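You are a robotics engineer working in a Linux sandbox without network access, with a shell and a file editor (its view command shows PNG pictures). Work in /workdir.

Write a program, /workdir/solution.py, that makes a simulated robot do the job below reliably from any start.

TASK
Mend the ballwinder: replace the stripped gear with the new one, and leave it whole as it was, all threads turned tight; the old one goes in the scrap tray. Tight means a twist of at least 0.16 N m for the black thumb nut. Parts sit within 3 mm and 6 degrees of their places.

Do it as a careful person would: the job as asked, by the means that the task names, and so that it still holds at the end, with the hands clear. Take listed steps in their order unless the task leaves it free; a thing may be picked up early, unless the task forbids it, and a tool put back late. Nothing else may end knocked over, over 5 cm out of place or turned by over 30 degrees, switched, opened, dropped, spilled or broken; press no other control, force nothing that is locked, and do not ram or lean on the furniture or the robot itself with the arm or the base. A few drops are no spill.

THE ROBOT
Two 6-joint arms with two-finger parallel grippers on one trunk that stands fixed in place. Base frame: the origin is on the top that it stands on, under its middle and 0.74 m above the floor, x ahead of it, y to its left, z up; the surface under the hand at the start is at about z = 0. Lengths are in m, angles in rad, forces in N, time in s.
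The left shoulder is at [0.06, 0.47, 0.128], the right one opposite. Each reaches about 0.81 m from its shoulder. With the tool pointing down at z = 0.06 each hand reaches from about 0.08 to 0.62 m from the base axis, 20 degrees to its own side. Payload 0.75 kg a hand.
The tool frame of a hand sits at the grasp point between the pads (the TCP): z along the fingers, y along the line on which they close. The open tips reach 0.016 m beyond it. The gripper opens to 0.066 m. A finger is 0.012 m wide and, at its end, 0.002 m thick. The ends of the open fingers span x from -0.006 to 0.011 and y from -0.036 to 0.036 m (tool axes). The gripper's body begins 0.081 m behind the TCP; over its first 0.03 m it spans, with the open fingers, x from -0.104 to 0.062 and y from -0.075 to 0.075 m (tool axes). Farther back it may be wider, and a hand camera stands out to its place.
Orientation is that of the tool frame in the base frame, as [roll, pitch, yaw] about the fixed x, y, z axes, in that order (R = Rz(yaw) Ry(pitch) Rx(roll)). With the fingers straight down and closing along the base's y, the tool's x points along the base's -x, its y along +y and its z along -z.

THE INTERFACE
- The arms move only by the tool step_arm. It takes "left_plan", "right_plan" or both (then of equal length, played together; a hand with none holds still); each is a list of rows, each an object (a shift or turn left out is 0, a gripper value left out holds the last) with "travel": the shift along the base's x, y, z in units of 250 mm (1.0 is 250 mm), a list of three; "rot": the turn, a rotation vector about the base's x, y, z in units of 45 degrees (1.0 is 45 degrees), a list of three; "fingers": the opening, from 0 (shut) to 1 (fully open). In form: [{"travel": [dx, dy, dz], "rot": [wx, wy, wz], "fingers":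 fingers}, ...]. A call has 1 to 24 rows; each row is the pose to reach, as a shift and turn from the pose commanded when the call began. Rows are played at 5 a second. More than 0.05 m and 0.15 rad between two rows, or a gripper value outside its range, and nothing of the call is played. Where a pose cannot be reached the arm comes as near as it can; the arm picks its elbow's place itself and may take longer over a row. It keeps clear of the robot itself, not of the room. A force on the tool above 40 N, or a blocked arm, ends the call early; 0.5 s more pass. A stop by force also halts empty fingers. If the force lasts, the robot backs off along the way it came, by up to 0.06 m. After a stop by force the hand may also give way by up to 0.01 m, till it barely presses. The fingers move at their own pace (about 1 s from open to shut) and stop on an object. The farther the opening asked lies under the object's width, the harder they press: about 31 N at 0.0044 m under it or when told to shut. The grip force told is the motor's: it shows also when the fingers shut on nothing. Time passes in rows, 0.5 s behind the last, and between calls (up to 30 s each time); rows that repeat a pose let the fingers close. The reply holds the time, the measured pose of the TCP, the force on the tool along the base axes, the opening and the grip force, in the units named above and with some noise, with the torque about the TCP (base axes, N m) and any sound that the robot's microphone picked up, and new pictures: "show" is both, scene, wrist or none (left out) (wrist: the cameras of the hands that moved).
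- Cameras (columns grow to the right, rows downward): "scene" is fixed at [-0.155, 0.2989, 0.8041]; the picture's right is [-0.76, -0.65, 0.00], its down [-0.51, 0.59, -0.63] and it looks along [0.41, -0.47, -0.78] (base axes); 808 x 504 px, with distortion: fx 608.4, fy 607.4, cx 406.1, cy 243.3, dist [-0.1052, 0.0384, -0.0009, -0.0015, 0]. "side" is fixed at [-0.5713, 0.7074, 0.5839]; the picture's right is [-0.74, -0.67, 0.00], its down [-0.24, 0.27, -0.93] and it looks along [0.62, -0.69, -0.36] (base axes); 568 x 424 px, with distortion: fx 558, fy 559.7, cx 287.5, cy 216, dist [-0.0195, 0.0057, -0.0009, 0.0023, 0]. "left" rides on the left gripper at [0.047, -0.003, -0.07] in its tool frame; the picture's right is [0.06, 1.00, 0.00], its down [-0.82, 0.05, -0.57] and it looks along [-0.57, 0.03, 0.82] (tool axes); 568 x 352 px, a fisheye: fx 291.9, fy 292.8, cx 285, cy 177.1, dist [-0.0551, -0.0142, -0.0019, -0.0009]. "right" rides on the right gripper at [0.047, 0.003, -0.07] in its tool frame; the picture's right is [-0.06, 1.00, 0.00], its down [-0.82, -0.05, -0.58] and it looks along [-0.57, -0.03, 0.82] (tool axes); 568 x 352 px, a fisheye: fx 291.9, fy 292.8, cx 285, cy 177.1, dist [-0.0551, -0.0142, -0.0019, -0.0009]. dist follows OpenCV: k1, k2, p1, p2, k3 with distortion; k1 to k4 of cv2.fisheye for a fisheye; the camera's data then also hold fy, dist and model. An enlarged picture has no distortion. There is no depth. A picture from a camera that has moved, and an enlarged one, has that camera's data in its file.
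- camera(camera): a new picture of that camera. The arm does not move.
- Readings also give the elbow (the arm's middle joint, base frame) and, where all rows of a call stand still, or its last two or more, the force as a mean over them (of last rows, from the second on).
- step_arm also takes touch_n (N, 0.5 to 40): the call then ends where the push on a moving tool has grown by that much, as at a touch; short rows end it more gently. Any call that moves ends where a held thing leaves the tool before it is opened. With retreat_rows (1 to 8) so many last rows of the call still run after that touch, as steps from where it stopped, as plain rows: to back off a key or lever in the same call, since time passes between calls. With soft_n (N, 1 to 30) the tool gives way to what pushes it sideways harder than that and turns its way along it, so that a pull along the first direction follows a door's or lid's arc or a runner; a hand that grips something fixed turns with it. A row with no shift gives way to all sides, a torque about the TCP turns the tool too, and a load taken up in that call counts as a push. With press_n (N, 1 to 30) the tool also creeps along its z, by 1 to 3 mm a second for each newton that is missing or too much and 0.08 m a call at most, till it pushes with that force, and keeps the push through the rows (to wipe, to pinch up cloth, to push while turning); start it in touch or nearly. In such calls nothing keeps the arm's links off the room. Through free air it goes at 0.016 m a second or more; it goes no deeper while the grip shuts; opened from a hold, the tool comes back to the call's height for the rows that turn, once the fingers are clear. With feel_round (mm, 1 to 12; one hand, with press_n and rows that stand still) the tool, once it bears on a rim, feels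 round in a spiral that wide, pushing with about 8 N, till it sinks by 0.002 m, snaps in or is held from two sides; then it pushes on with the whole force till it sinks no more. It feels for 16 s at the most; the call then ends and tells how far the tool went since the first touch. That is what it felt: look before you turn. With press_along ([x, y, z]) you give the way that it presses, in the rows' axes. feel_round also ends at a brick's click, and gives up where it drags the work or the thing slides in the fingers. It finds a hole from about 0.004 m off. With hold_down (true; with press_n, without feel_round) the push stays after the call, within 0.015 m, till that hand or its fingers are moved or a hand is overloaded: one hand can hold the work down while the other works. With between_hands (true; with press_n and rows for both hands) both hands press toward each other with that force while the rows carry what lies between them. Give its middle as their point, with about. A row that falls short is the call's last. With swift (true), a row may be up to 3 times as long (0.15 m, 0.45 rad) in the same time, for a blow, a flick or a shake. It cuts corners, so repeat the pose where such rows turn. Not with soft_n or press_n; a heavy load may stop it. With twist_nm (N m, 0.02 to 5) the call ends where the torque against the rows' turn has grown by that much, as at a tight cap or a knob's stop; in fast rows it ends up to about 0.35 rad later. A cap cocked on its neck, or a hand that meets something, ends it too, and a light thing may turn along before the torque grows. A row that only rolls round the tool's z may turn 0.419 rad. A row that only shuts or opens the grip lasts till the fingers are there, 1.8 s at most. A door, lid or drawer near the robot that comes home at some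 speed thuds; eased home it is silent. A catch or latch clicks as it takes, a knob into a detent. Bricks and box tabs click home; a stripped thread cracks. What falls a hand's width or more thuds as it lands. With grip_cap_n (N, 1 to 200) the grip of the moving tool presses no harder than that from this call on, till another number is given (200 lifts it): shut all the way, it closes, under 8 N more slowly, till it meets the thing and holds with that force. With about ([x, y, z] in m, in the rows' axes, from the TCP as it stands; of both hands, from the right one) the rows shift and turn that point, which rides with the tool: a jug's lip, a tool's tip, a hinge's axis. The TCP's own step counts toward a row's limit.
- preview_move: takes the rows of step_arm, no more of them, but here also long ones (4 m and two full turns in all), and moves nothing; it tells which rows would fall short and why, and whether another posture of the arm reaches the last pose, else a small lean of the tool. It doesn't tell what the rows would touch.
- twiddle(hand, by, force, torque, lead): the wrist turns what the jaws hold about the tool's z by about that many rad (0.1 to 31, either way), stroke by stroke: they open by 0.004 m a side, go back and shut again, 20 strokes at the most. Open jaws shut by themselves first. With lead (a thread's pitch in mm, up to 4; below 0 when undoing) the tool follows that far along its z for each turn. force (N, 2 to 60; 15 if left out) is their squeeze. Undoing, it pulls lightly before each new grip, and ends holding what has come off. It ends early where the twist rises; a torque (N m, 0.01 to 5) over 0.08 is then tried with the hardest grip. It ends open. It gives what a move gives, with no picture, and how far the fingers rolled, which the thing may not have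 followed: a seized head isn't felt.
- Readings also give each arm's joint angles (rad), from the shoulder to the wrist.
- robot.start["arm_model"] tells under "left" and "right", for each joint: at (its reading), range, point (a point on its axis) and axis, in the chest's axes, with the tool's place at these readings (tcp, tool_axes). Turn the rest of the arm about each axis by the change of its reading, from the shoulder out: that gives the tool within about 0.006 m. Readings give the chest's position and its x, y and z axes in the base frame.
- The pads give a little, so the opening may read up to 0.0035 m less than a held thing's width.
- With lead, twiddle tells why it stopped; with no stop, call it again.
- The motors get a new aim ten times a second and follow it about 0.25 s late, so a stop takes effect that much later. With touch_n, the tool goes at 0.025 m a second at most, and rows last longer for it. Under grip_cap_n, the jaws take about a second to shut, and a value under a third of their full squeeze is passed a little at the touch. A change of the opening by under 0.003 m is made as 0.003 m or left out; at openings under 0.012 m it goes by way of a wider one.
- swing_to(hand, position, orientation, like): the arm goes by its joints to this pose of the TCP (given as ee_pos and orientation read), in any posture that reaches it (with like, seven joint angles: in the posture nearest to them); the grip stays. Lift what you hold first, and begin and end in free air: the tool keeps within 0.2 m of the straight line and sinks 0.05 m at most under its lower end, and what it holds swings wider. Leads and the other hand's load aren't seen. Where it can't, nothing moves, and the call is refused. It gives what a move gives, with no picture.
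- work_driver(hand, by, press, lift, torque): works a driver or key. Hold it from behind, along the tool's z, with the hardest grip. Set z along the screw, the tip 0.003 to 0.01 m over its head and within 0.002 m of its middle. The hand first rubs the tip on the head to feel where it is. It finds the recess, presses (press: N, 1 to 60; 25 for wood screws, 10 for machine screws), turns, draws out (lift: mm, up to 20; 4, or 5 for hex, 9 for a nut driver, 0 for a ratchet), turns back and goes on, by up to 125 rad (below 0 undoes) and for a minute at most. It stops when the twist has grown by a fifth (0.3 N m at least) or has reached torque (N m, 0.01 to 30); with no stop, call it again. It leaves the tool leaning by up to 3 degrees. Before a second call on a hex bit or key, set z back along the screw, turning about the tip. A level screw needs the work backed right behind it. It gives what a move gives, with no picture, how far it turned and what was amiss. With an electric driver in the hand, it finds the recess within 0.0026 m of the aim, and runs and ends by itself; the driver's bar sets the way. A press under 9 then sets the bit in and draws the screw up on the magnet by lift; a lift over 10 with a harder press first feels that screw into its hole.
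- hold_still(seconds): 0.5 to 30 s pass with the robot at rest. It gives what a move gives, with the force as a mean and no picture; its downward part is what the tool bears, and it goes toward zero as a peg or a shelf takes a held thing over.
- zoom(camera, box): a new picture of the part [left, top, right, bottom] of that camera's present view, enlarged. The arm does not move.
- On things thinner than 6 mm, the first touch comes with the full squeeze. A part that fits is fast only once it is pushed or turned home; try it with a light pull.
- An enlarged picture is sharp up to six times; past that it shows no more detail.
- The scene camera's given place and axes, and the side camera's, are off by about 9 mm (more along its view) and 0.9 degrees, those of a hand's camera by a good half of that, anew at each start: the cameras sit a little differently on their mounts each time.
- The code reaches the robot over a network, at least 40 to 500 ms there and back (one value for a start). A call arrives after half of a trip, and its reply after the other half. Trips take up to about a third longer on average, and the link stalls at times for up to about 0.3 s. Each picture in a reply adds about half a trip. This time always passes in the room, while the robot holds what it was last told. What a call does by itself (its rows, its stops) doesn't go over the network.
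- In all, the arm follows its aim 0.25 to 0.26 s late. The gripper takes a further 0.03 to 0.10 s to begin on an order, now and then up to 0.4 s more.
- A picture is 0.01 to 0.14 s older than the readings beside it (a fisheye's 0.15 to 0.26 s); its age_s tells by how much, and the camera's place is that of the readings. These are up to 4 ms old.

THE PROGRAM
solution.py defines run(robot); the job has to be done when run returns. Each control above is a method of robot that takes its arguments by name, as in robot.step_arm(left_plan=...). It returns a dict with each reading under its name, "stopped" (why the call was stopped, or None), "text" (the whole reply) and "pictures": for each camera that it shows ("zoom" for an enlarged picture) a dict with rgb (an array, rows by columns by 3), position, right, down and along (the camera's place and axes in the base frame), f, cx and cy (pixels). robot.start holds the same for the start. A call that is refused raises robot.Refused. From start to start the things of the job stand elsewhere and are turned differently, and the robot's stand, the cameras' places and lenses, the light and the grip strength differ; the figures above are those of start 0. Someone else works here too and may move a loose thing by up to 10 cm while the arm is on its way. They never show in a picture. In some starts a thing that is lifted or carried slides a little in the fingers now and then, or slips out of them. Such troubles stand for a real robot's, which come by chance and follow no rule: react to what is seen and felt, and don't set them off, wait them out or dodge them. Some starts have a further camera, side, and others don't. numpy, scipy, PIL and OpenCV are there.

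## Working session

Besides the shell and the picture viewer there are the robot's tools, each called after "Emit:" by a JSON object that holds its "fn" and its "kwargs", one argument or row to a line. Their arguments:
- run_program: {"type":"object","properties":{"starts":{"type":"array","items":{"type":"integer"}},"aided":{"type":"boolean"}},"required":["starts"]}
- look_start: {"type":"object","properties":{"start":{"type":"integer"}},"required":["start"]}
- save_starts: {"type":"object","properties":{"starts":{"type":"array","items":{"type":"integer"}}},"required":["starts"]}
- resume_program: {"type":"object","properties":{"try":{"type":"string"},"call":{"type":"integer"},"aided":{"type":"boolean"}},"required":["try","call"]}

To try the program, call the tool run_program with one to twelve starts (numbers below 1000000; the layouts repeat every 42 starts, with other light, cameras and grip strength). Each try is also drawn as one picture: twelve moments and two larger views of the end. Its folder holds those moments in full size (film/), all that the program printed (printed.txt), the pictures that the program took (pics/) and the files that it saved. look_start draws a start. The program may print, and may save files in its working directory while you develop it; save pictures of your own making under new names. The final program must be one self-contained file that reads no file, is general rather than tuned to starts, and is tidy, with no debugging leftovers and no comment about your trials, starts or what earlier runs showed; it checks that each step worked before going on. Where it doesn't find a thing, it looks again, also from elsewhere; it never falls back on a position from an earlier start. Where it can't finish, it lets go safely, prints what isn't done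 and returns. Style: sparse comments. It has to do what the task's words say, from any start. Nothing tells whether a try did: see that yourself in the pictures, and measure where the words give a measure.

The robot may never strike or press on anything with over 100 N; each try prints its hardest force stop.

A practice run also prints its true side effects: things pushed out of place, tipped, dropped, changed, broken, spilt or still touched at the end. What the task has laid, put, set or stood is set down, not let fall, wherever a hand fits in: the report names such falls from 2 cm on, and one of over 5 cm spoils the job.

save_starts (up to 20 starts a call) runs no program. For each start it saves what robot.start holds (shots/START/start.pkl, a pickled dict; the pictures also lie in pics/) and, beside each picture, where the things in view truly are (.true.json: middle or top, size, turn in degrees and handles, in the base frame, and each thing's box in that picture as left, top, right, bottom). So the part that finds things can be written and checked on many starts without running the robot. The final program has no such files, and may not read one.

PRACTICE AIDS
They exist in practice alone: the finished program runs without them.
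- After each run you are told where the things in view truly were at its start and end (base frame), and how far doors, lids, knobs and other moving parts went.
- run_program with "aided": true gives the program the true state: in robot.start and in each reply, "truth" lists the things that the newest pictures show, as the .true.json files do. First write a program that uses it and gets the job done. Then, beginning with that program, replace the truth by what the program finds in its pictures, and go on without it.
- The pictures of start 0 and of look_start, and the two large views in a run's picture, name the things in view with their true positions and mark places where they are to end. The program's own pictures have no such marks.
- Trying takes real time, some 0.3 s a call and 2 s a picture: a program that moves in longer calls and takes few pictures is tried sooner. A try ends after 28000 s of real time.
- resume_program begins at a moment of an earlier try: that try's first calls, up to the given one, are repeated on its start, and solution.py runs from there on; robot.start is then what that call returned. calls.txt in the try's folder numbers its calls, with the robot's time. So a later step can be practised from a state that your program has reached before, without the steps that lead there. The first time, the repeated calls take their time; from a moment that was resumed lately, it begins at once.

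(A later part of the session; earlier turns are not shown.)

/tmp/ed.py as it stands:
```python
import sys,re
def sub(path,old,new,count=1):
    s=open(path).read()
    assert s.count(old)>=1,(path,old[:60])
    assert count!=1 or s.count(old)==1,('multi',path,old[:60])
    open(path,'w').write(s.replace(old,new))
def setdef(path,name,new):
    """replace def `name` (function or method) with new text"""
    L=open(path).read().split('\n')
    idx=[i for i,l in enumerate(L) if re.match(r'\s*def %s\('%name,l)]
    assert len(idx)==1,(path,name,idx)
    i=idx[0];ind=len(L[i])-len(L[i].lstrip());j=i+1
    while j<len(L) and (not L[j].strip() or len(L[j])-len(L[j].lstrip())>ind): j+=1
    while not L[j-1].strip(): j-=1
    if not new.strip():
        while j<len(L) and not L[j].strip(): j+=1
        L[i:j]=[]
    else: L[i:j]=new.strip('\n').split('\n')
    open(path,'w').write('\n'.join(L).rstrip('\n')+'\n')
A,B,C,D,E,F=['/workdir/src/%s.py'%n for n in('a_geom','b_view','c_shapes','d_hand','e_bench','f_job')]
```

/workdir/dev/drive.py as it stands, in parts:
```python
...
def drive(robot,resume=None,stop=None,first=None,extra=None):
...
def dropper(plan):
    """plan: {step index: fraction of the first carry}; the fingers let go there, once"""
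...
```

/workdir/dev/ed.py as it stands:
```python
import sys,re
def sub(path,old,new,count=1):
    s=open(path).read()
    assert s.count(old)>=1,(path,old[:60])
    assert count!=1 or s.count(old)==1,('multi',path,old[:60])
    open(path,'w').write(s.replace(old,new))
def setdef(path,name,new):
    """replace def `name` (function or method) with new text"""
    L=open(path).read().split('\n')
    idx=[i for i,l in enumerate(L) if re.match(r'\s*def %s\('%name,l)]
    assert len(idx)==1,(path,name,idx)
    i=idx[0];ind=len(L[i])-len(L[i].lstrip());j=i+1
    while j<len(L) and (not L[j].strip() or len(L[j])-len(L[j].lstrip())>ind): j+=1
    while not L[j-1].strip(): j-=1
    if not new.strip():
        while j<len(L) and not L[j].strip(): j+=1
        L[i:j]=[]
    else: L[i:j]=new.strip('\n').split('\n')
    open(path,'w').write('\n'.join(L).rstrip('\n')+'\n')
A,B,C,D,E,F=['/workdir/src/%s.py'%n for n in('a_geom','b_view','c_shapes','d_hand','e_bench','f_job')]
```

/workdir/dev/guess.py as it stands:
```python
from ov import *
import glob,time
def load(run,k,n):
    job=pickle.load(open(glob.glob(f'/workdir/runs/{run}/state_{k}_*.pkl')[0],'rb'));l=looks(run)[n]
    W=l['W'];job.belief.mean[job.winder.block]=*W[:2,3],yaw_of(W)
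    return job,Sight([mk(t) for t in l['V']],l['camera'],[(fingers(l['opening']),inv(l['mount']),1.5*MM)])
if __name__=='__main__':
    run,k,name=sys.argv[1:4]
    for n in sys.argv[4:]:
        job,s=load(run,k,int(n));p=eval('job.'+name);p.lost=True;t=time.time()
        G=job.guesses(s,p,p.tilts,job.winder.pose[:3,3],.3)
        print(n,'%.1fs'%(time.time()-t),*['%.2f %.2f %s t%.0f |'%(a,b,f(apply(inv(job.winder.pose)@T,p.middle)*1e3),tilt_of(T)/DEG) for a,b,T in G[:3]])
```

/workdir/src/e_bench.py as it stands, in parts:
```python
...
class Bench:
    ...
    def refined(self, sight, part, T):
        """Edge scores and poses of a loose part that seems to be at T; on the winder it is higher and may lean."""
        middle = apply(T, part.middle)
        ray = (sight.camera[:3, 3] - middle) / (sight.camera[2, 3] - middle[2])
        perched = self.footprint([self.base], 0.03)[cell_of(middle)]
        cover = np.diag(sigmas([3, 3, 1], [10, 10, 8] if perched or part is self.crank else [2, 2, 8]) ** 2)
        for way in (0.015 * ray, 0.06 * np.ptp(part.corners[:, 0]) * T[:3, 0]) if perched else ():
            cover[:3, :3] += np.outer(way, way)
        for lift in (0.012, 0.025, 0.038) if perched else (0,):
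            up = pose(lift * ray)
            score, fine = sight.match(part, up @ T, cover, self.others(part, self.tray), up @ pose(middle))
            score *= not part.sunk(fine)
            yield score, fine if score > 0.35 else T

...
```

View /workdir/dev/a.png

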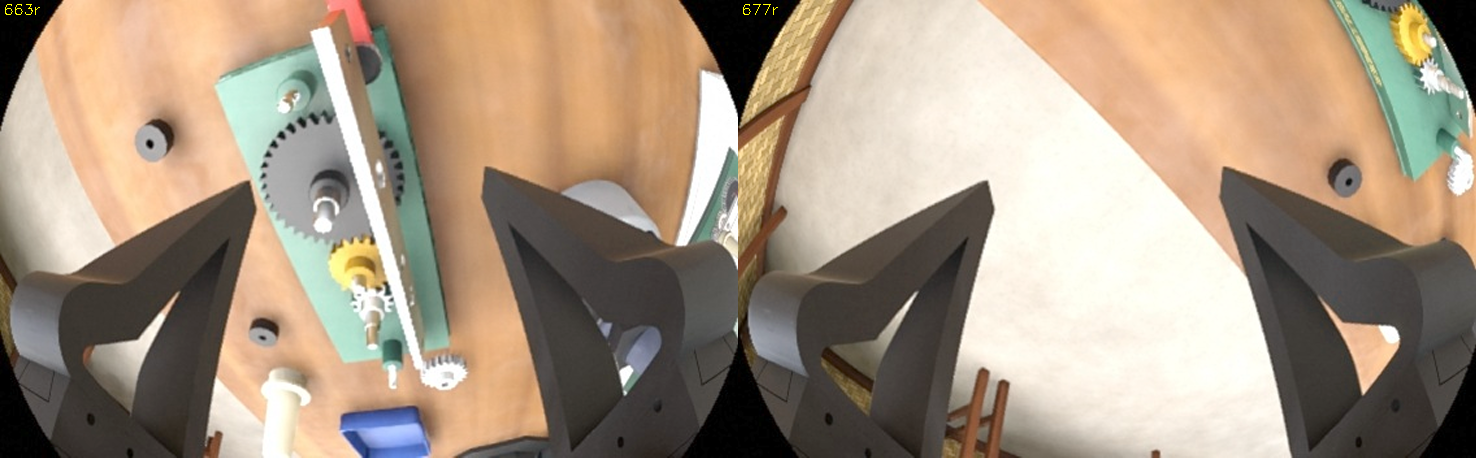

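```bash
cd /workdir && python3 - <<'E'
import sys; sys.path.insert(0,'dev')
from ed import *
sub(E,'for lift in (0.012, 0.025, 0.038) if perched else (0,):','for lift in np.arange(4 if perched else 1) * 0.013:')
E
(cd dev; python3 guess.py 048_start27 8 bridge 747 950;  python3 guess.py 048_start2 10 'nuts[1]' 1318); python3 dev/build.py /tmp/s.py
rm -rf runs/048_*/pics runs/047_*/pics
cat > dev/stub_drop.py <<'E'
import sys; sys.path.insert(0,'/workdir/dev')
from drive import *
PLANS={42:{2:.5,7:.4,9:.7},50:{2:.3,5:.5,12:.5},44:{4:.5,7:.6,10:.3},64:{4:.6,7:.3,11:.5},
       59:{1:.3,7:.9,10:.6},51:{3:.7,8:.3,9:.9},69:{5:.4,8:.95,9:.3},66:{4:.1,6:.1,12:.9}}
def run(robot): drive(robot,first=dropper(PLANS.get(int(os.getcwd().split("start")[-1]),{})))
E
cp dev/stub_drop.py solution.py
```

```text
747 3.4s 0.94 0.89 [-33.9 -27.8 40.8] t10 | 0.94 0.86 [-33.9 -27.8 40.8] t10 | 0.89 0.89 [27.0 -31.2 -0.6] t1 |
950 3.7s 0.75 1.04 [-32.9 -28.7 38.6] t12 | 0.75 1.04 [-32.9 -28.7 38.6] t12 | 0.75 0.81 [-32.9 -28.7 38.6] t12 |
1318 1.4s 0.62 0.84 [136.0 -12.8 11.7] t25 | 0.61 0.83 [134.2 -14.5 10.7] t167 | 0.60 0.81 [139.8 -11.2 22.2] t77 |
unused globals set()
1844 lines; longest 125
```

Emit:
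{"fn": "run_program", "kwargs": {
  "starts": [42,50,44,64,59,51,69,66],
  "aided": true
}}

```text
start 42: the program ran to its end; ended at 1128 s after 1011 calls; force stops 0; side effects: none; picture: runs/049_start42/film.png
truly, at the start (base frame, m): large drive gear middle [0.14, 0.097, 0.035], turned -90.0 degrees; spindle pinion middle [0.14, 0.009, 0.035], turned -90.0 degrees; new gear middle [0.114, -0.157, 0.01], turned -24.0 degrees; bridge plate middle [0.14, 0.05, 0.042], turned -90.0 degrees; black thumb nut middle [0.14, 0.15, 0.052], turned -90.0 degrees; black thumb nut middle [0.14, -0.05, 0.052], turned -90.0 degrees; ballwinder crank middle [0.119, 0.097, 0.073], turned -90.0 degrees; winding cone middle [0.14, 0.009, 0.094], turned -90.0 degrees; stripped gear middle [0.14, 0.041, 0.028], turned -90.0 degrees; scrap tray top [0.249, -0.297, 0.004], turned -79.0 degrees; leaflet middle [0.445, 0.062, 0.133], turned -74.0 degrees; scrap tray middle [0.249, -0.297, 0.013], turned -79.0 degrees; ballwinder base middle [0.14, 0.05, 0.029], turned -90.0 degrees
truly, at the end (base frame, m): large drive gear middle [0.139, 0.096, 0.035], turned -91.0 degrees; spindle pinion middle [0.138, 0.008, 0.035], turned -75.0 degrees; new gear middle [0.139, 0.04, 0.028], turned -43.0 degrees; bridge plate middle [0.139, 0.048, 0.042], turned -90.0 degrees; black thumb nut middle [0.174, 0.216, 0.008], turned 173.0 degrees; black thumb nut middle [0.017, -0.125, 0.008], turned 127.0 degrees; ballwinder crank middle [0.108, 0.179, 0.026], turned -2.0 degrees; winding cone middle [0.253, -0.111, 0.045], turned 17.0 degrees; stripped gear middle [0.253, -0.296, 0.014], turned -144.0 degrees; scrap tray top [0.249, -0.297, 0.004], turned -79.0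 degrees; ballwinder base middle [0.139, 0.049, 0.029], turned -90.0 degrees; scrap tray middle [0.249, -0.297, 0.013], turned -79.0 degrees; leaflet middle [0.445, 0.062, 0.133], turned -74.0 degrees
Setback: the nut by the cone slipped out of the fingers.
Setback: the right arm was stopped on its way.
Setback: the right arm was stopped on its way.
Setback: the right arm was stopped on its way.
Setback: the new gear slipped out of the fingers.
Setback: the nut by the crank slipped out of the fingers.
Setback: the left arm was stopped on its way.
Setback: the left arm was stopped on its way.
Setback: the left arm was stopped on its way.
Setback: the left arm was stopped on its way.
Setback: the left arm was stopped on its way.
Setback: the left arm was stopped on its way.
Setback: the left arm was stopped on its way.
Setback: the left arm was stopped on its way.
Setback: the left arm was stopped on its way.
Setback: the left arm was stopped on its way.
Setback: the left arm was stopped on its way.
FAILED in 9 tighten the nut by the crank Trouble('too many setbacks')
real 1330

start 50: the program ran to its end; ended at 2023 s after 1541 calls; force stops 0; side effects: none; picture: runs/049_start50/film.png
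truly, at the start (base frame, m): large drive gear middle [0.11, -0.097, 0.035], turned 90.0 degrees; spindle pinion middle [0.11, -0.009, 0.035], turned 90.0 degrees; new gear middle [0.019, 0.115, 0.01], turned -133.0 degrees; bridge plate middle [0.11, -0.05, 0.042], turned 90.0 degrees; black thumb nut middle [0.11, -0.15, 0.052], turned 90.0 degrees; black thumb nut middle [0.11, 0.05, 0.052], turned 90.0 degrees; ballwinder crank middle [0.131, -0.097, 0.073], turned 90.0 degrees; winding cone middle [0.11, -0.009, 0.094], turned 90.0 degrees; stripped gear middle [0.11, -0.041, 0.028], turned 90.0 degrees; scrap tray top [0.204, 0.273, 0.004], turned -29.0 degrees; scrap tray middle [0.204, 0.273, 0.013], turned -29.0 degrees; ballwinder base middle [0.11, -0.05, 0.029], turned 90.0 degrees
truly, at the end (base frame, m): large drive gear middle [0.108, -0.093, 0.035], turned 93.0 degrees; spindle pinion middle [0.106, -0.005, 0.035], turned 77.0 degrees; new gear middle [0.106, -0.038, 0.028], turned -149.0 degrees; bridge plate middle [0.107, -0.045, 0.042], turned 92.0 degrees; black thumb nut middle [0.109, -0.146, 0.052], turned -105.0 degrees; black thumb nut middle [0.104, 0.054, 0.052], turned -84.0 degrees; ballwinder crank middle [0.129, -0.092, 0.073], turned 92.0 degrees; winding cone middle [0.106, -0.005, 0.094], turned -46.0 degrees; stripped gear middle [0.205, 0.27, 0.014], turned 82.0 degrees; scrap tray top [0.204, 0.273, 0.004], turned -29.0 degrees; scrap tray middle [0.204, 0.273, 0.013], turned -29.0 degrees; ballwinder base middle [0.107, -0.046, 0.029], turned 91.0 degrees
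Setback: the nut by the cone slipped out of the fingers.
Setback: there was no room round the nut by the cone.
Setback: the bridge slipped out of the fingers.
Setback: there was no room round the bridge.
Setback: the cone slipped out of the fingers.
ALL DONE
real 2353

start 44: the program ran to its end; ended at 1558 s after 1446 calls; force stops 0; side effects: none; picture: runs/049_start44/film.png
truly, at the start (base frame, m): large drive gear middle [0.14, 0.097, 0.035], turned -90.0 degrees; spindle pinion middle [0.14, 0.009, 0.035], turned -90.0 degrees; new gear middle [0.046, -0.149, 0.01], turned -136.0 degrees; bridge plate middle [0.14, 0.05, 0.042], turned -90.0 degrees; black thumb nut middle [0.14, 0.15, 0.052], turned -90.0 degrees; black thumb nut middle [0.14, -0.05, 0.052], turned -90.0 degrees; ballwinder crank middle [0.119, 0.097, 0.073], turned -90.0 degrees; winding cone middle [0.14, 0.009, 0.094], turned -90.0 degrees; stripped gear middle [0.14, 0.041, 0.028], turned -90.0 degrees; scrap tray top [0.227, -0.246, 0.004], turned -122.0 degrees; leaflet middle [0.405, 0.084, 0.133], turned -79.0 degrees; scrap tray middle [0.227, -0.246, 0.013], turned -122.0 degrees; ballwinder base middle [0.14, 0.05, 0.029], turned -90.0 degrees
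truly, at the end (base frame, m): large drive gear middle [0.139, 0.092, 0.035], turned -90.0 degrees; spindle pinion middle [0.138, 0.004, 0.035], turned -88.0 degrees; new gear middle [0.139, 0.037, 0.028], turned -135.0 degrees; bridge plate middle [0.139, 0.045, 0.042], turned -90.0 degrees; black thumb nut middle [0.139, 0.146, 0.052], turned 19.0 degrees; black thumb nut middle [0.138, -0.054, 0.052], turned -179.0 degrees; ballwinder crank middle [0.119, 0.092, 0.073], turned -90.0 degrees; winding cone middle [0.138, 0.004, 0.094], turned 19.0 degrees; stripped gear middle [0.228, -0.245, 0.014], turned -69.0 degrees; scrap tray top [0.227, -0.246, 0.004], turned -122.0 degrees; scrap tray middle [0.227, -0.246, 0.013], turned -122.0 degrees; leaflet middle [0.405, 0.084, 0.133], turned -79.0 degrees; ballwinder base middle [0.139, 0.046, 0.029], turned -90.0 degrees
Setback: the nut by the crank slipped out of the fingers.
Setback: the left arm was stopped on its way.
Setback: the cone isn't where it was.
Setback: the new gear slipped out of the fingers.
Setback: the nut by the cone slipped out of the fingers.
ALL DONE
real 1928

start 64: the program ran to its end; ended at 2028 s after 1718 calls; force stops 0; side effects: none; picture: runs/049_start64/film.png
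truly, at the start (base frame, m): large drive gear middle [0.11, -0.147, 0.035], turned 90.0 degrees; spindle pinion middle [0.11, -0.059, 0.035], turned 90.0 degrees; new gear middle [0.162, 0.06, 0.01], turned 35.0 degrees; bridge plate middle [0.11, -0.1, 0.042], turned 90.0 degrees; black thumb nut middle [0.11, -0.2, 0.052], turned 90.0 degrees; black thumb nut middle [0.11, 0.0, 0.052], turned 90.0 degrees; ballwinder crank middle [0.131, -0.147, 0.073], turned 90.0 degrees; winding cone middle [0.11, -0.059, 0.094], turned 90.0 degrees; stripped gear middle [0.11, -0.091, 0.028], turned 90.0 degrees; scrap tray top [0.209, 0.235, 0.004], turned 73.0 degrees; scrap tray middle [0.209, 0.235, 0.013], turned 73.0 degrees; ballwinder base middle [0.11, -0.1, 0.029], turned 90.0 degrees
truly, at the end (base frame, m): large drive gear middle [0.103, -0.153, 0.035], turned 93.0 degrees; spindle pinion middle [0.097, -0.065, 0.035], turned 96.0 degrees; new gear middle [0.099, -0.097, 0.028], turned 18.0 degrees; bridge plate middle [0.1, -0.105, 0.042], turned 95.0 degrees; black thumb nut middle [0.107, -0.206, 0.052], turned 128.0 degrees; black thumb nut middle [0.093, -0.006, 0.052], turned -120.0 degrees; ballwinder crank middle [0.124, -0.151, 0.073], turned 94.0 degrees; winding cone middle [0.097, -0.065, 0.094], turned -30.0 degrees; stripped gear middle [0.21, 0.236, 0.014], turned 145.0 degrees; scrap tray top [0.209, 0.235, 0.004], turned 73.0 degrees; scrap tray middle [0.209, 0.235, 0.013], turned 73.0 degrees; ballwinder base middle [0.1, -0.106, 0.029], turned 94.0 degrees
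Setback: the nut by the cone came off its stud.
Setback: the nut by the crank slipped out of the fingers.
Setback: the new gear slipped out of the fingers.
Setback: the crank slipped out of the fingers.
Setback: the crank is nowhere to be seen.
ALL DONE
real 2491

start 59: the program ran to its end; ended at 658 s after 418 calls; force stops 0; side effects: none; picture: runs/049_start59/film.png
truly, at the start (base frame, m): large drive gear middle [0.14, 0.097, 0.035], turned -90.0 degrees; spindle pinion middle [0.14, 0.009, 0.035], turned -90.0 degrees; new gear middle [0.263, -0.09, 0.01], turned -81.0 degrees; bridge plate middle [0.14, 0.05, 0.042], turned -90.0 degrees; black thumb nut middle [0.14, 0.15, 0.052], turned -90.0 degrees; black thumb nut middle [0.14, -0.05, 0.052], turned -90.0 degrees; ballwinder crank middle [0.119, 0.097, 0.073], turned -90.0 degrees; winding cone middle [0.14, 0.009, 0.094], turned -90.0 degrees; stripped gear middle [0.14, 0.041, 0.028], turned -90.0 degrees; scrap tray top [0.119, -0.282, 0.004], turned -81.0 degrees; leaflet middle [0.43, -0.038, 0.133], turned -85.0 degrees; ballwinder base middle [0.14, 0.05, 0.029], turned -90.0 degrees; scrap tray middle [0.119, -0.282, 0.013], turned -81.0 degrees
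truly, at the end (base frame, m): large drive gear middle [0.136, 0.104, 0.035], turned -130.0 degrees; spindle pinion middle [0.137, 0.016, 0.035], turned -74.0 degrees; new gear middle [0.263, -0.09, 0.01], turned -81.0 degrees; bridge plate middle [0.136, 0.057, 0.042], turned -90.0 degrees; black thumb nut middle [0.136, 0.157, 0.052], turned -90.0 degrees; black thumb nut middle [0.137, -0.043, 0.052], turned -90.0 degrees; ballwinder crank middle [0.12, 0.118, 0.073], turned -130.0 degrees; winding cone middle [0.041, 0.056, 0.019], turned 53.0 degrees; stripped gear middle [0.136, 0.048, 0.028], turned -90.0 degrees; scrap tray top [0.119, -0.282, 0.004], turned -81.0 degrees; ballwinder base middle [0.136, 0.057, 0.029], turned -90.0 degrees; scrap tray middle [0.119, -0.282, 0.013], turned -81.0 degrees; leaflet middle [0.43, -0.038, 0.133], turned -85.0 degrees
Setback: the cone slipped out of the fingers.
Setback: there was no room round the cone.
Setback: there was no room round the cone.
Setback: there was no room round the cone.
Setback: there was no room round the cone.
Setback: there was no room round the cone.
Setback: there was no room round the cone.
Setback: there was no room round the cone.
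Setback: there was no room round the cone.
Setback: there was no room round the cone.
Setback: there was no room round the cone.
Setback: there was no room round the cone.
FAILED in 1 take off the cone Trouble('too many setbacks')
real 630

start 51: the program ran to its end; ended at 2047 s after 1576 calls; force stops 6, the hardest at 48 N; side effects: none; picture: runs/049_start51/film.png
truly, at the start (base frame, m): large drive gear middle [0.16, -0.097, 0.035], turned 90.0 degrees; spindle pinion middle [0.16, -0.009, 0.035], turned 90.0 degrees; new gear middle [0.201, 0.239, 0.01], turned 15.0 degrees; bridge plate middle [0.16, -0.05, 0.042], turned 90.0 degrees; black thumb nut middle [0.16, -0.15, 0.052], turned 90.0 degrees; black thumb nut middle [0.16, 0.05, 0.052], turned 90.0 degrees; ballwinder crank middle [0.181, -0.097, 0.073], turned 90.0 degrees; winding cone middle [0.16, -0.009, 0.094], turned 90.0 degrees; stripped gear middle [0.16, -0.041, 0.028], turned 90.0 degrees; scrap tray top [0.02, 0.28, 0.004], turned 96.0 degrees; ballwinder base middle [0.16, -0.05, 0.029], turned 90.0 degrees; scrap tray middle [0.02, 0.28, 0.013], turned 96.0 degrees
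truly, at the end (base frame, m): large drive gear middle [0.125, -0.096, 0.035], turned 82.0 degrees; spindle pinion middle [0.138, -0.009, 0.035], turned 67.0 degrees; new gear middle [0.133, -0.041, 0.028], turned -27.0 degrees; bridge plate middle [0.132, -0.049, 0.042], turned 81.0 degrees; black thumb nut middle [0.117, -0.149, 0.052], turned 179.0 degrees; black thumb nut middle [0.147, 0.049, 0.052], turned -72.0 degrees; ballwinder crank middle [0.145, -0.099, 0.073], turned 82.0 degrees; winding cone middle [0.138, -0.009, 0.094], turned -41.0 degrees; stripped gear middle [0.02, 0.281, 0.014], turned 21.0 degrees; scrap tray top [0.02, 0.28, 0.004], turned 96.0 degrees; scrap tray middle [0.02, 0.28, 0.013], turned 96.0 degrees; ballwinder base middle [0.132, -0.05, 0.029], turned 81.0 degrees
Setback: the crank slipped out of the fingers.
Setback: something is in the way under the crank.
Setback: something is in the way under the crank.
Setback: something is in the way under the crank.
Setback: something is in the way under the crank.
Setback: something is in the way under the crank.
Setback: something is in the way under the crank.
Setback: something is in the way under the crank.
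Setback: something is in the way under the crank.
Setback: something is in the way under the crank.
Setback: something is in the way under the crank.
Setback: the bridge slipped out of the fingers.
Setback: the nut by the crank slipped out of the fingers.
Setback: the fingers have left the nut by the cone.
ALL DONE
real 2499

start 69: the program ran to its end; ended at 1132 s after 995 calls; force stops 0; side effects: wool nut is still touched; picture: runs/049_start69/film.png
truly, at the start (base frame, m): large drive gear middle [0.14, 0.097, 0.035], turned -90.0 degrees; spindle pinion middle [0.14, 0.009, 0.035], turned -90.0 degrees; new gear middle [0.062, -0.14, 0.01], turned -104.0 degrees; bridge plate middle [0.14, 0.05, 0.042], turned -90.0 degrees; black thumb nut middle [0.14, 0.15, 0.052], turned -90.0 degrees; black thumb nut middle [0.14, -0.05, 0.052], turned -90.0 degrees; ballwinder crank middle [0.119, 0.097, 0.073], turned -90.0 degrees; winding cone middle [0.14, 0.009, 0.094], turned -90.0 degrees; stripped gear middle [0.14, 0.041, 0.028], turned -90.0 degrees; scrap tray top [0.177, -0.177, 0.004], turned -68.0 degrees; leaflet middle [0.411, 0.177, 0.133], turned -77.0 degrees; scrap tray middle [0.177, -0.177, 0.013], turned -68.0 degrees; ballwinder base middle [0.14, 0.05, 0.029], turned -90.0 degrees
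truly, at the end (base frame, m): large drive gear middle [0.14, 0.096, 0.035], turned -89.0 degrees; spindle pinion middle [0.14, 0.008, 0.035], turned -105.0 degrees; new gear middle [0.14, 0.041, 0.028], turned -27.0 degrees; bridge plate middle [0.139, 0.049, 0.042], turned -90.0 degrees; black thumb nut middle [0.146, 0.21, 0.082], turned 16.0 degrees; black thumb nut middle [0.254, -0.065, 0.008], turned 18.0 degrees; ballwinder crank middle [0.107, 0.179, 0.026], turned -1.0 degrees; winding cone middle [0.036, -0.236, 0.045], turned 49.0 degrees; stripped gear middle [0.177, -0.174, 0.014], turned -144.0 degrees; scrap tray top [0.177, -0.177, 0.004], turned -68.0 degrees; ballwinder base middle [0.14, 0.049, 0.029], turned -90.0 degrees; leaflet middle [0.411, 0.177, 0.133], turned -77.0 degrees; scrap tray middle [0.177, -0.177, 0.013], turned -68.0 degrees
Setback: the bridge slipped out of the fingers.
Setback: the bridge slipped out of the fingers.
Setback: there was no room round the bridge.
Setback: the nut by the crank slipped out of the fingers.
Setback: something is in the way under the nut by the crank.
Setback: the left arm was stopped on its way.
Setback: the left arm was stopped on its way.
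Setback: the left arm was stopped on its way.
Setback: the left arm was stopped on its way.
Setback: the left arm was stopped on its way.
Setback: the left arm was stopped on its way.
Setback: the left arm was stopped on its way.
Setback: the left arm was stopped on its way.
Setback: the left arm was stopped on its way.
Setback: the left arm was stopped on its way.
FAILED in 9 tighten the nut by the crank Trouble('too many setbacks')
real 1433

start 66: the program ran to its end; ended at 1564 s after 1502 calls; force stops 0; side effects: none; picture: runs/049_start66/film.png
truly, at the start (base frame, m): large drive gear middle [0.16, -0.097, 0.035], turned 90.0 degrees; spindle pinion middle [0.16, -0.009, 0.035], turned 90.0 degrees; new gear middle [0.122, 0.123, 0.01], turned 164.0 degrees; bridge plate middle [0.16, -0.05, 0.042], turned 90.0 degrees; black thumb nut middle [0.16, -0.15, 0.052], turned 90.0 degrees; black thumb nut middle [0.16, 0.05, 0.052], turned 90.0 degrees; ballwinder crank middle [0.181, -0.097, 0.073], turned 90.0 degrees; winding cone middle [0.16, -0.009, 0.094], turned 90.0 degrees; stripped gear middle [0.16, -0.041, 0.028], turned 90.0 degrees; scrap tray top [0.201, 0.248, 0.004], turned 90.0 degrees; scrap tray middle [0.201, 0.248, 0.013], turned 90.0 degrees; ballwinder base middle [0.16, -0.05, 0.029], turned 90.0 degrees
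truly, at the end (base frame, m): large drive gear middle [0.155, -0.092, 0.035], turned 93.0 degrees; spindle pinion middle [0.152, -0.005, 0.035], turned 77.0 degrees; new gear middle [0.153, -0.037, 0.028], turned 125.0 degrees; bridge plate middle [0.154, -0.045, 0.042], turned 92.0 degrees; black thumb nut middle [0.157, -0.146, 0.052], turned 35.0 degrees; black thumb nut middle [0.15, 0.054, 0.052], turned -24.0 degrees; ballwinder crank middle [0.176, -0.091, 0.073], turned 92.0 degrees; winding cone middle [0.152, -0.005, 0.094], turned 95.0 degrees; stripped gear middle [0.202, 0.248, 0.014], turned -176.0 degrees; scrap tray top [0.201, 0.248, 0.004], turned 90.0 degrees; scrap tray middle [0.201, 0.248, 0.013], turned 90.0 degrees; ballwinder base middle [0.153, -0.046, 0.029], turned 92.0 degrees
Setback: the nut by the crank slipped out of the fingers.
Setback: the stripped gear slipped out of the fingers.
Setback: the stripped gear isn't where it was.
Setback: the cone slipped out of the fingers.
ALL DONE
real 1918
```

```bash
cd /workdir && ls && wc -l src/*.py && cat dev/tr.sh && dev/tr.sh 049_start42 9 9 | tail -n 120
```

```text
dev
pics
runs
shots
solution.py
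src
start0
   86 src/a_geom.py
  394 src/b_view.py
  160 src/c_shapes.py
  258 src/d_hand.py
   38 src/devlog.py
  391 src/e_bench.py
  584 src/f_job.py
 1911 total
#!/bin/bash
# usage: tr.sh RUN from to [grep -v pattern]
awk -v a=$2 -v b=$3 '$2=="====="{k=$3} k>=a&&k<=b' /workdir/runs/$1/trace.txt | grep -vE "${4:-^$}" | sed 's/nut by the crank/nutA/;s/nut by the cone/nutB/;s/-0\.0/0/g;s/\b0\.0\b/0/g;s/\b0\././g'
884 locate nutA [.2 .1 -6.5 -.1 .1 0] .21 .84 False true-est [-37.9 76.8 -40.8] tilt 180
884 route left [196.2 214.0 67.5] roll 0 lack 0 z [119.8 67.5]
889 look l [.4 .1 -.1 0 -.2 0] [-.2 -.2 0] .66
889 spot nutA [.4 .4 .1 .5 .1 0] tilt 179 1.16 .88 true-est [3.4 .2 .5] tilt 180
889 spot nutA [-.3 1.6 -15.7 -179.8 0 .1] tilt 0 1.17 .77 true-est [4.6 .9 1.7] tilt 180
889 spot nutA [-1.8 -6.8 -2.6 -2.1 -127.7 125.0] tilt 89 1.08 .44 true-est [3.5 2.1 -4.3] tilt 180
889 locate nutA [0 0 0 0 0 0] .00 .00 False true-est [-38 77 -47.3] tilt 180
889 route left [209.2 197.2 63.9] roll 2.8 lack 0 z [67.0 63.9]
895 look l [-1.5 .4 -1.4 .1 -.3 -.1] [.5 .2 .1] .83
895 locate nutA [.5 -.9 .3 .4 -.1 0] .94 .92 True true-est [2.3 0 .2] tilt 180
899 look l [-.1 .2 .1 .1 0 0] [0 0 0] .75
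899 locate nutA [0 .3 -.1 -.4 .7 .1] .92 .93 True true-est [2.5 0 .2] tilt 180
903 look l [-.2 .4 .2 .1 0 -.1] [.1 0 .1] .64
903 locate nutA [-.1 .3 .3 -.2 -.4 0] .93 .93 True true-est [2.7 -.1 -.1] tilt 180
904 hand round l tip [-138.7 77.9 3.9] ax [6.6 -38.8] roll 2.8 F [-4.1 14.2 19.3] Tz -.44 op 43.2
905 hand shut l tip [-138.8 80.4 4.0] ax [7.1 -38.7] roll 2.8 F [1.2 2.9 7.8] Tz .01 op 23.8
905 hand up l tip [-138.8 80.4 4.0] ax [7.1 -38.7] roll 2.8 F [1.2 2.9 7.8] Tz .01 op 23.8
909 look l [-.1 -.1 -.1 0 0 0] [.1 0 0] .74
909 locate nutA [0 -.4 0 -.2 -.3 -.3] .81 .92 True true-est [2.2 -.4 -.9] tilt 179
909 place nutA [166.1 223.0] -164 32
909 route left [166.3 222.2 62.7] roll -.1 lack 0 z [48.9 62.7]
915 look l [-1.1 .9 -1.5 .3 -.1 -.1] [.4 0 0] .70
915 locate nutA [.2 -.7 -.3 -.8 -.3 -.2] .82 .93 True true-est [2.1 .6 .2] tilt 86
916   sink [.1 -.2 15.8 .1 .1 0] [.2 -1.2 2.4]
917   sink [-1.1 .1 12.5 0 .2 -.2] [-.5 -1.5 3.7]
918   sink [-1.2 -.2 9.2 0 .2 -.3] [.1 -1.4 3.3]
919   sink [-.4 .7 5.4 -.1 .1 -.2] [.1 -2.1 4.0]
920   sink [.2 .3 1.7 -.2 .2 .1] [1.6 -.5 3.4]
921   sink [-1.0 .5 -.7 .1 .4 -.3] [-2.0 3.7 8.7]
926 look l [.3 .1 -.2 -.2 -.1 .1] [0 -.2 0] .48 .44
926 locate nutA [-1.8 -1.9 -.6 2.0 .6 1.5] .84 .95 True true-est [2.4 .3 1.2] tilt 90
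927 route left [141.5 272.3 125.0] roll 0 lack 0 z [52.8 125.0]
928 !! step_arm left hand out of reach, approached as far as the arm can: row 1 (row 1: the arm can't take that pose from this posture; short by .004 m and .035 rad)
928 SETBACK the left arm was stopped on its way
930 route left [210.0 380.0 260.0] roll -.2 lack 0 z [98.1 260.0]
933 route left [116.7 253.8 125.0] roll .6 lack 0 z [259.6 125.0]
938 look l [.3 -.3 1.2 -.1 .1 0] [-.1 .2 .1] .62
938 spot nutA [3.5 -17.6 1.7 -171.3 -48.5 -16.0] tilt 90 1.11 .82 true-est [-1.4 .4 -.3] tilt 90
938 spot nutA [3.6 -17.6 1.6 -171.0 -49.4 -16.0] tilt 90 1.05 .82 true-est [-1.4 .3 -.2] tilt 90
938 spot nutA [-1.5 -.1 1.7 47.5 -163.0 2.2] tilt 90 1.08 .80 true-est [2.1 1.4 -.3] tilt 90
938 locate nutA [.1 0 8.5 .1 .1 0] .36 .58 False true-est [-65 30.9 -51.8] tilt 90
938 route left [141.6 230.0 72.3] roll .6 lack 0 z [123.7 72.3]
943 look l [.1 -.2 .1 .1 .1 -.1] [0 .1 .1] .63
943 spot nutA [-5.0 17.9 .3 -.1 .4 -180.0] tilt 90 1.09 .81 true-est [2.4 1.3 -.5] tilt 90
943 spot nutA [-5.0 17.9 .3 -.1 .4 -179.7] tilt 90 1.05 .81 true-est [2.4 1.3 -.6] tilt 90
943 spot nutA [-.1 .2 .1 .1 0 -.1] tilt 90 1.09 .78 true-est [-1.2 .2 -.4] tilt 90
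943 locate nutA [0 0 0 0 0 0] .00 .00 False true-est [-65 31 -43.3] tilt 90
943 route left [164.8 210.8 73.8] roll -.1 lack 0 z [68.1 73.8]
948 look l [0 -.2 .4 -.1 0 .2] [-.1 .2 -.2] .68
948 locate nutA [.5 .2 0 .6 .2 -.1] .94 .94 True true-est [2.4 1.1 -.5] tilt 90
953 look l [.2 .2 -.2 0 0 0] [-.1 -.1 0] .65
953 locate nutA [-.2 0 -.1 .3 .1 .1] .88 .95 True true-est [2.6 1.2 -.3] tilt 90
957 look l [.2 .2 .2 0 .1 .1] [-.2 -.1 0] .58 .55
957 locate nutA [-.3 .6 .6 -.6 -.2 .6] .83 .96 True true-est [3.3 1.3 -1] tilt 90
959 hand round l tip [-166.7 29.8 8.0] ax [0 .1] roll -.1 F [2.0 -4.1 -2.4] Tz .03 op 43.6
960 hand shut l tip [-166.8 29.7 8.1] ax [0 .1] roll -.1 F [2.0 -3.0 .6] Tz .04 op 22.1
960 hand up l tip [-166.8 29.7 8.1] ax [0 .1] roll -.1 F [2.0 -3.0 .6] Tz .04 op 22.1
964 look l [-.1 -.1 .2 0 0 0] [.1 .1 -.1] .67
964 locate nutA [-.1 .2 .8 -.4 -.1 .2] .76 .94 True true-est [3 1.2 -1.7] tilt 91
964 place nutA [166.8 220.5] 15 32
964 route left [166.7 221.0 60.5] roll -.1 lack 0 z [42.9 60.5]
969 look l [-1.3 .8 -.6 .1 0 -.2] [.5 -.3 0] .68
969 locate nutA [-.1 0 0 -.4 -.1 -.1] .79 .93 True true-est [5.7 2.3 -.8] tilt 39
970   sink [-.2 1.1 15.0 .3 -.1 -.2] [-.2 -1.3 2.7]
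971   sink [.2 1.1 11.7 .1 -.2 -.4] [1.8 -1.9 3.6]
972   sink [.5 .5 8.5 .1 -.1 -.2] [-.6 -1.9 3.7]
973   sink [.5 -.3 5.4 0 -.1 -.2] [.3 -1.5 3.2]
974   sink [-.4 -1.1 2.6 -.1 0 -.3] [1.4 -1.6 3.4]
975   sink [-1.1 -.6 1.4 -.2 .1 -.3] [.7 -.6 1.4]
976   sink [-.8 .5 -.4 .2 .2 -.2] [-.6 .5 4.4]
977   sink [-.4 -.7 -.4 -.4 0 -.4] [-2.8 5.7 14.0]
982 look l [.2 .1 -.7 -.1 0 0] [0 -.1 0] .41 .37
982 locate nutA [1.4 1.7 -3.8 -.9 -.5 -1.4] .37 .86 False true-est [3.3 1.2 1.4] tilt 0
982 locate nutA [13.2 -60.3 -.2 -2.8 -1.6 -3.4] .14 .44 False true-est [-58.4 -10.8 -2.4] tilt 0
983 route left [118.6 254.2 125.0] roll .6 lack 0 z [52.9 125.0]
984 !! step_arm left hand out of reach, approached as far as the arm can: row 2 (row 2: the arm can't take that pose from this posture; short by .009 m and .105 rad)
984 SETBACK the left arm was stopped on its way
986 !! step_arm left hand out of reach, approached as far as the arm can: row 2 (row 2: the arm can't take that pose from this posture; short by .008 m and 0 rad)
986 route left [210.0 380.0 260.0] roll -.2 lack 0 z [127.7 260.0]
987 !! step_arm left hand out of reach, approached as far as the arm can: row 1 (row 1: the arm can't take that pose from this posture; short by .018 m and 0 rad)
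987 SETBACK the left arm was stopped on its way
989 !! step_arm left hand out of reach, approached as far as the arm can: row 1 (row 1: the arm can't take that pose from this posture; short by .006 m and 0 rad)
989 route left [210.0 380.0 260.0] roll -.2 lack 0 z [129.8 260.0]
990 !! step_arm left hand out of reach, approached as far as the arm can: row 1 (row 1: the arm can't take that pose from this posture; short by .019 m and 0 rad)
990 SETBACK the left arm was stopped on its way
992 !! step_arm left hand out of reach, approached as far as the arm can: row 1 (row 1: the arm can't take that pose from this posture; short by .004 m and 0 rad)
992 route left [210.0 380.0 260.0] roll -.2 lack 0 z [131.7 260.0]
993 !! step_arm left hand out of reach, approached as far as the arm can: row 1 (row 1: the arm can't take that pose from this posture; short by .019 m and 0 rad)
993 SETBACK the left arm was stopped on its way
995 !! step_arm left hand out of reach, approached as far as the arm can: row 1 (row 1: the arm can't take that pose from this posture; short by .007 m and 0 rad)
995 route left [210.0 380.0 260.0] roll -.2 lack 0 z [132.8 260.0]
996 !! step_arm left hand out of reach, approached as far as the arm can: row 1 (row 1: the arm can't take that pose from this posture; short by .019 m and 0 rad)
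996 SETBACK the left arm was stopped on its way
998 !! step_arm left hand out of reach, approached as far as the arm can: row 1 (row 1: the arm can't take that pose from this posture; short by .006 m and 0 rad)
998 route left [210.0 380.0 260.0] roll -.2 lack 0 z [73.8 260.0]
999 !! step_arm left hand out of reach, approached as far as the arm can: row 1 (row 1: the arm can't take that pose from this posture; short by .024 m and .122 rad)
999 SETBACK the left arm was stopped on its way
1001 !! step_arm left hand out of reach, approached as far as the arm can: row 1 (row 1: the arm can't take that pose from this posture; short by .006 m and 0 rad)
1001 route left [210.0 380.0 260.0] roll -.2 lack 0 z [74.3 260.0]
1002 !! step_arm left hand out of reach, approached as far as the arm can: row 1 (row 1: the arm can't take that pose from this posture; short by .025 m and .122 rad)
1002 SETBACK the left arm was stopped on its way
1004 !! step_arm left hand out of reach, approached as far as the arm can: row 1 (row 1: the arm can't take that pose from this posture; short by .006 m and 0 rad)
1004 route left [210.0 380.0 260.0] roll -.2 lack 0 z [74.7 260.0]
1005 !! step_arm left hand out of reach, approached as far as the arm can: row 1 (row 1: the arm can't take that pose from this posture; short by .025 m and .122 rad)
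1005 SETBACK the left arm was stopped on its way
1007 !! step_arm left hand out of reach, approached as far as the arm can: row 1 (row 1: the arm can't take that pose from this posture; short by .007 m and 0 rad)
1007 route left [210.0 380.0 260.0] roll -.2 lack 0 z [134.7 260.0]
1008 !! step_arm left hand out of reach, approached as far as the arm can: row 1 (row 1: the arm can't take that pose from this posture; short by .018 m and 0 rad)
1008 SETBACK the left arm was stopped on its way
1010 !! step_arm left hand out of reach, approached as far as the arm can: row 1 (row 1: the arm can't take that pose from this posture; short by .006 m and 0 rad)
1010 route left [210.0 380.0 260.0] roll -.2 lack 0 z [76.2 260.0]
1011 !! step_arm left hand out of reach, approached as far as the arm can: row 1 (row 1: the arm can't take that pose from this posture; short by .024 m and .122 rad)
1011 SETBACK the left arm was stopped on its way
1011 FAILED Traceback (most recent call last):
  File "/workdir/dev/drive.py", line 19, in drive
    trace(job,'=====',i,name,'t=%.0f real=%.0f'%(job.robot.t,time.time()-t0));job.attempt(step)
                                                                              ~~~~~~~~~~~^^^^^^
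  File "/workdir/src/f_job.py", line 307, in attempt
    raise Trouble("too many setbacks")
d_hand.Trouble: too many setbacks
```

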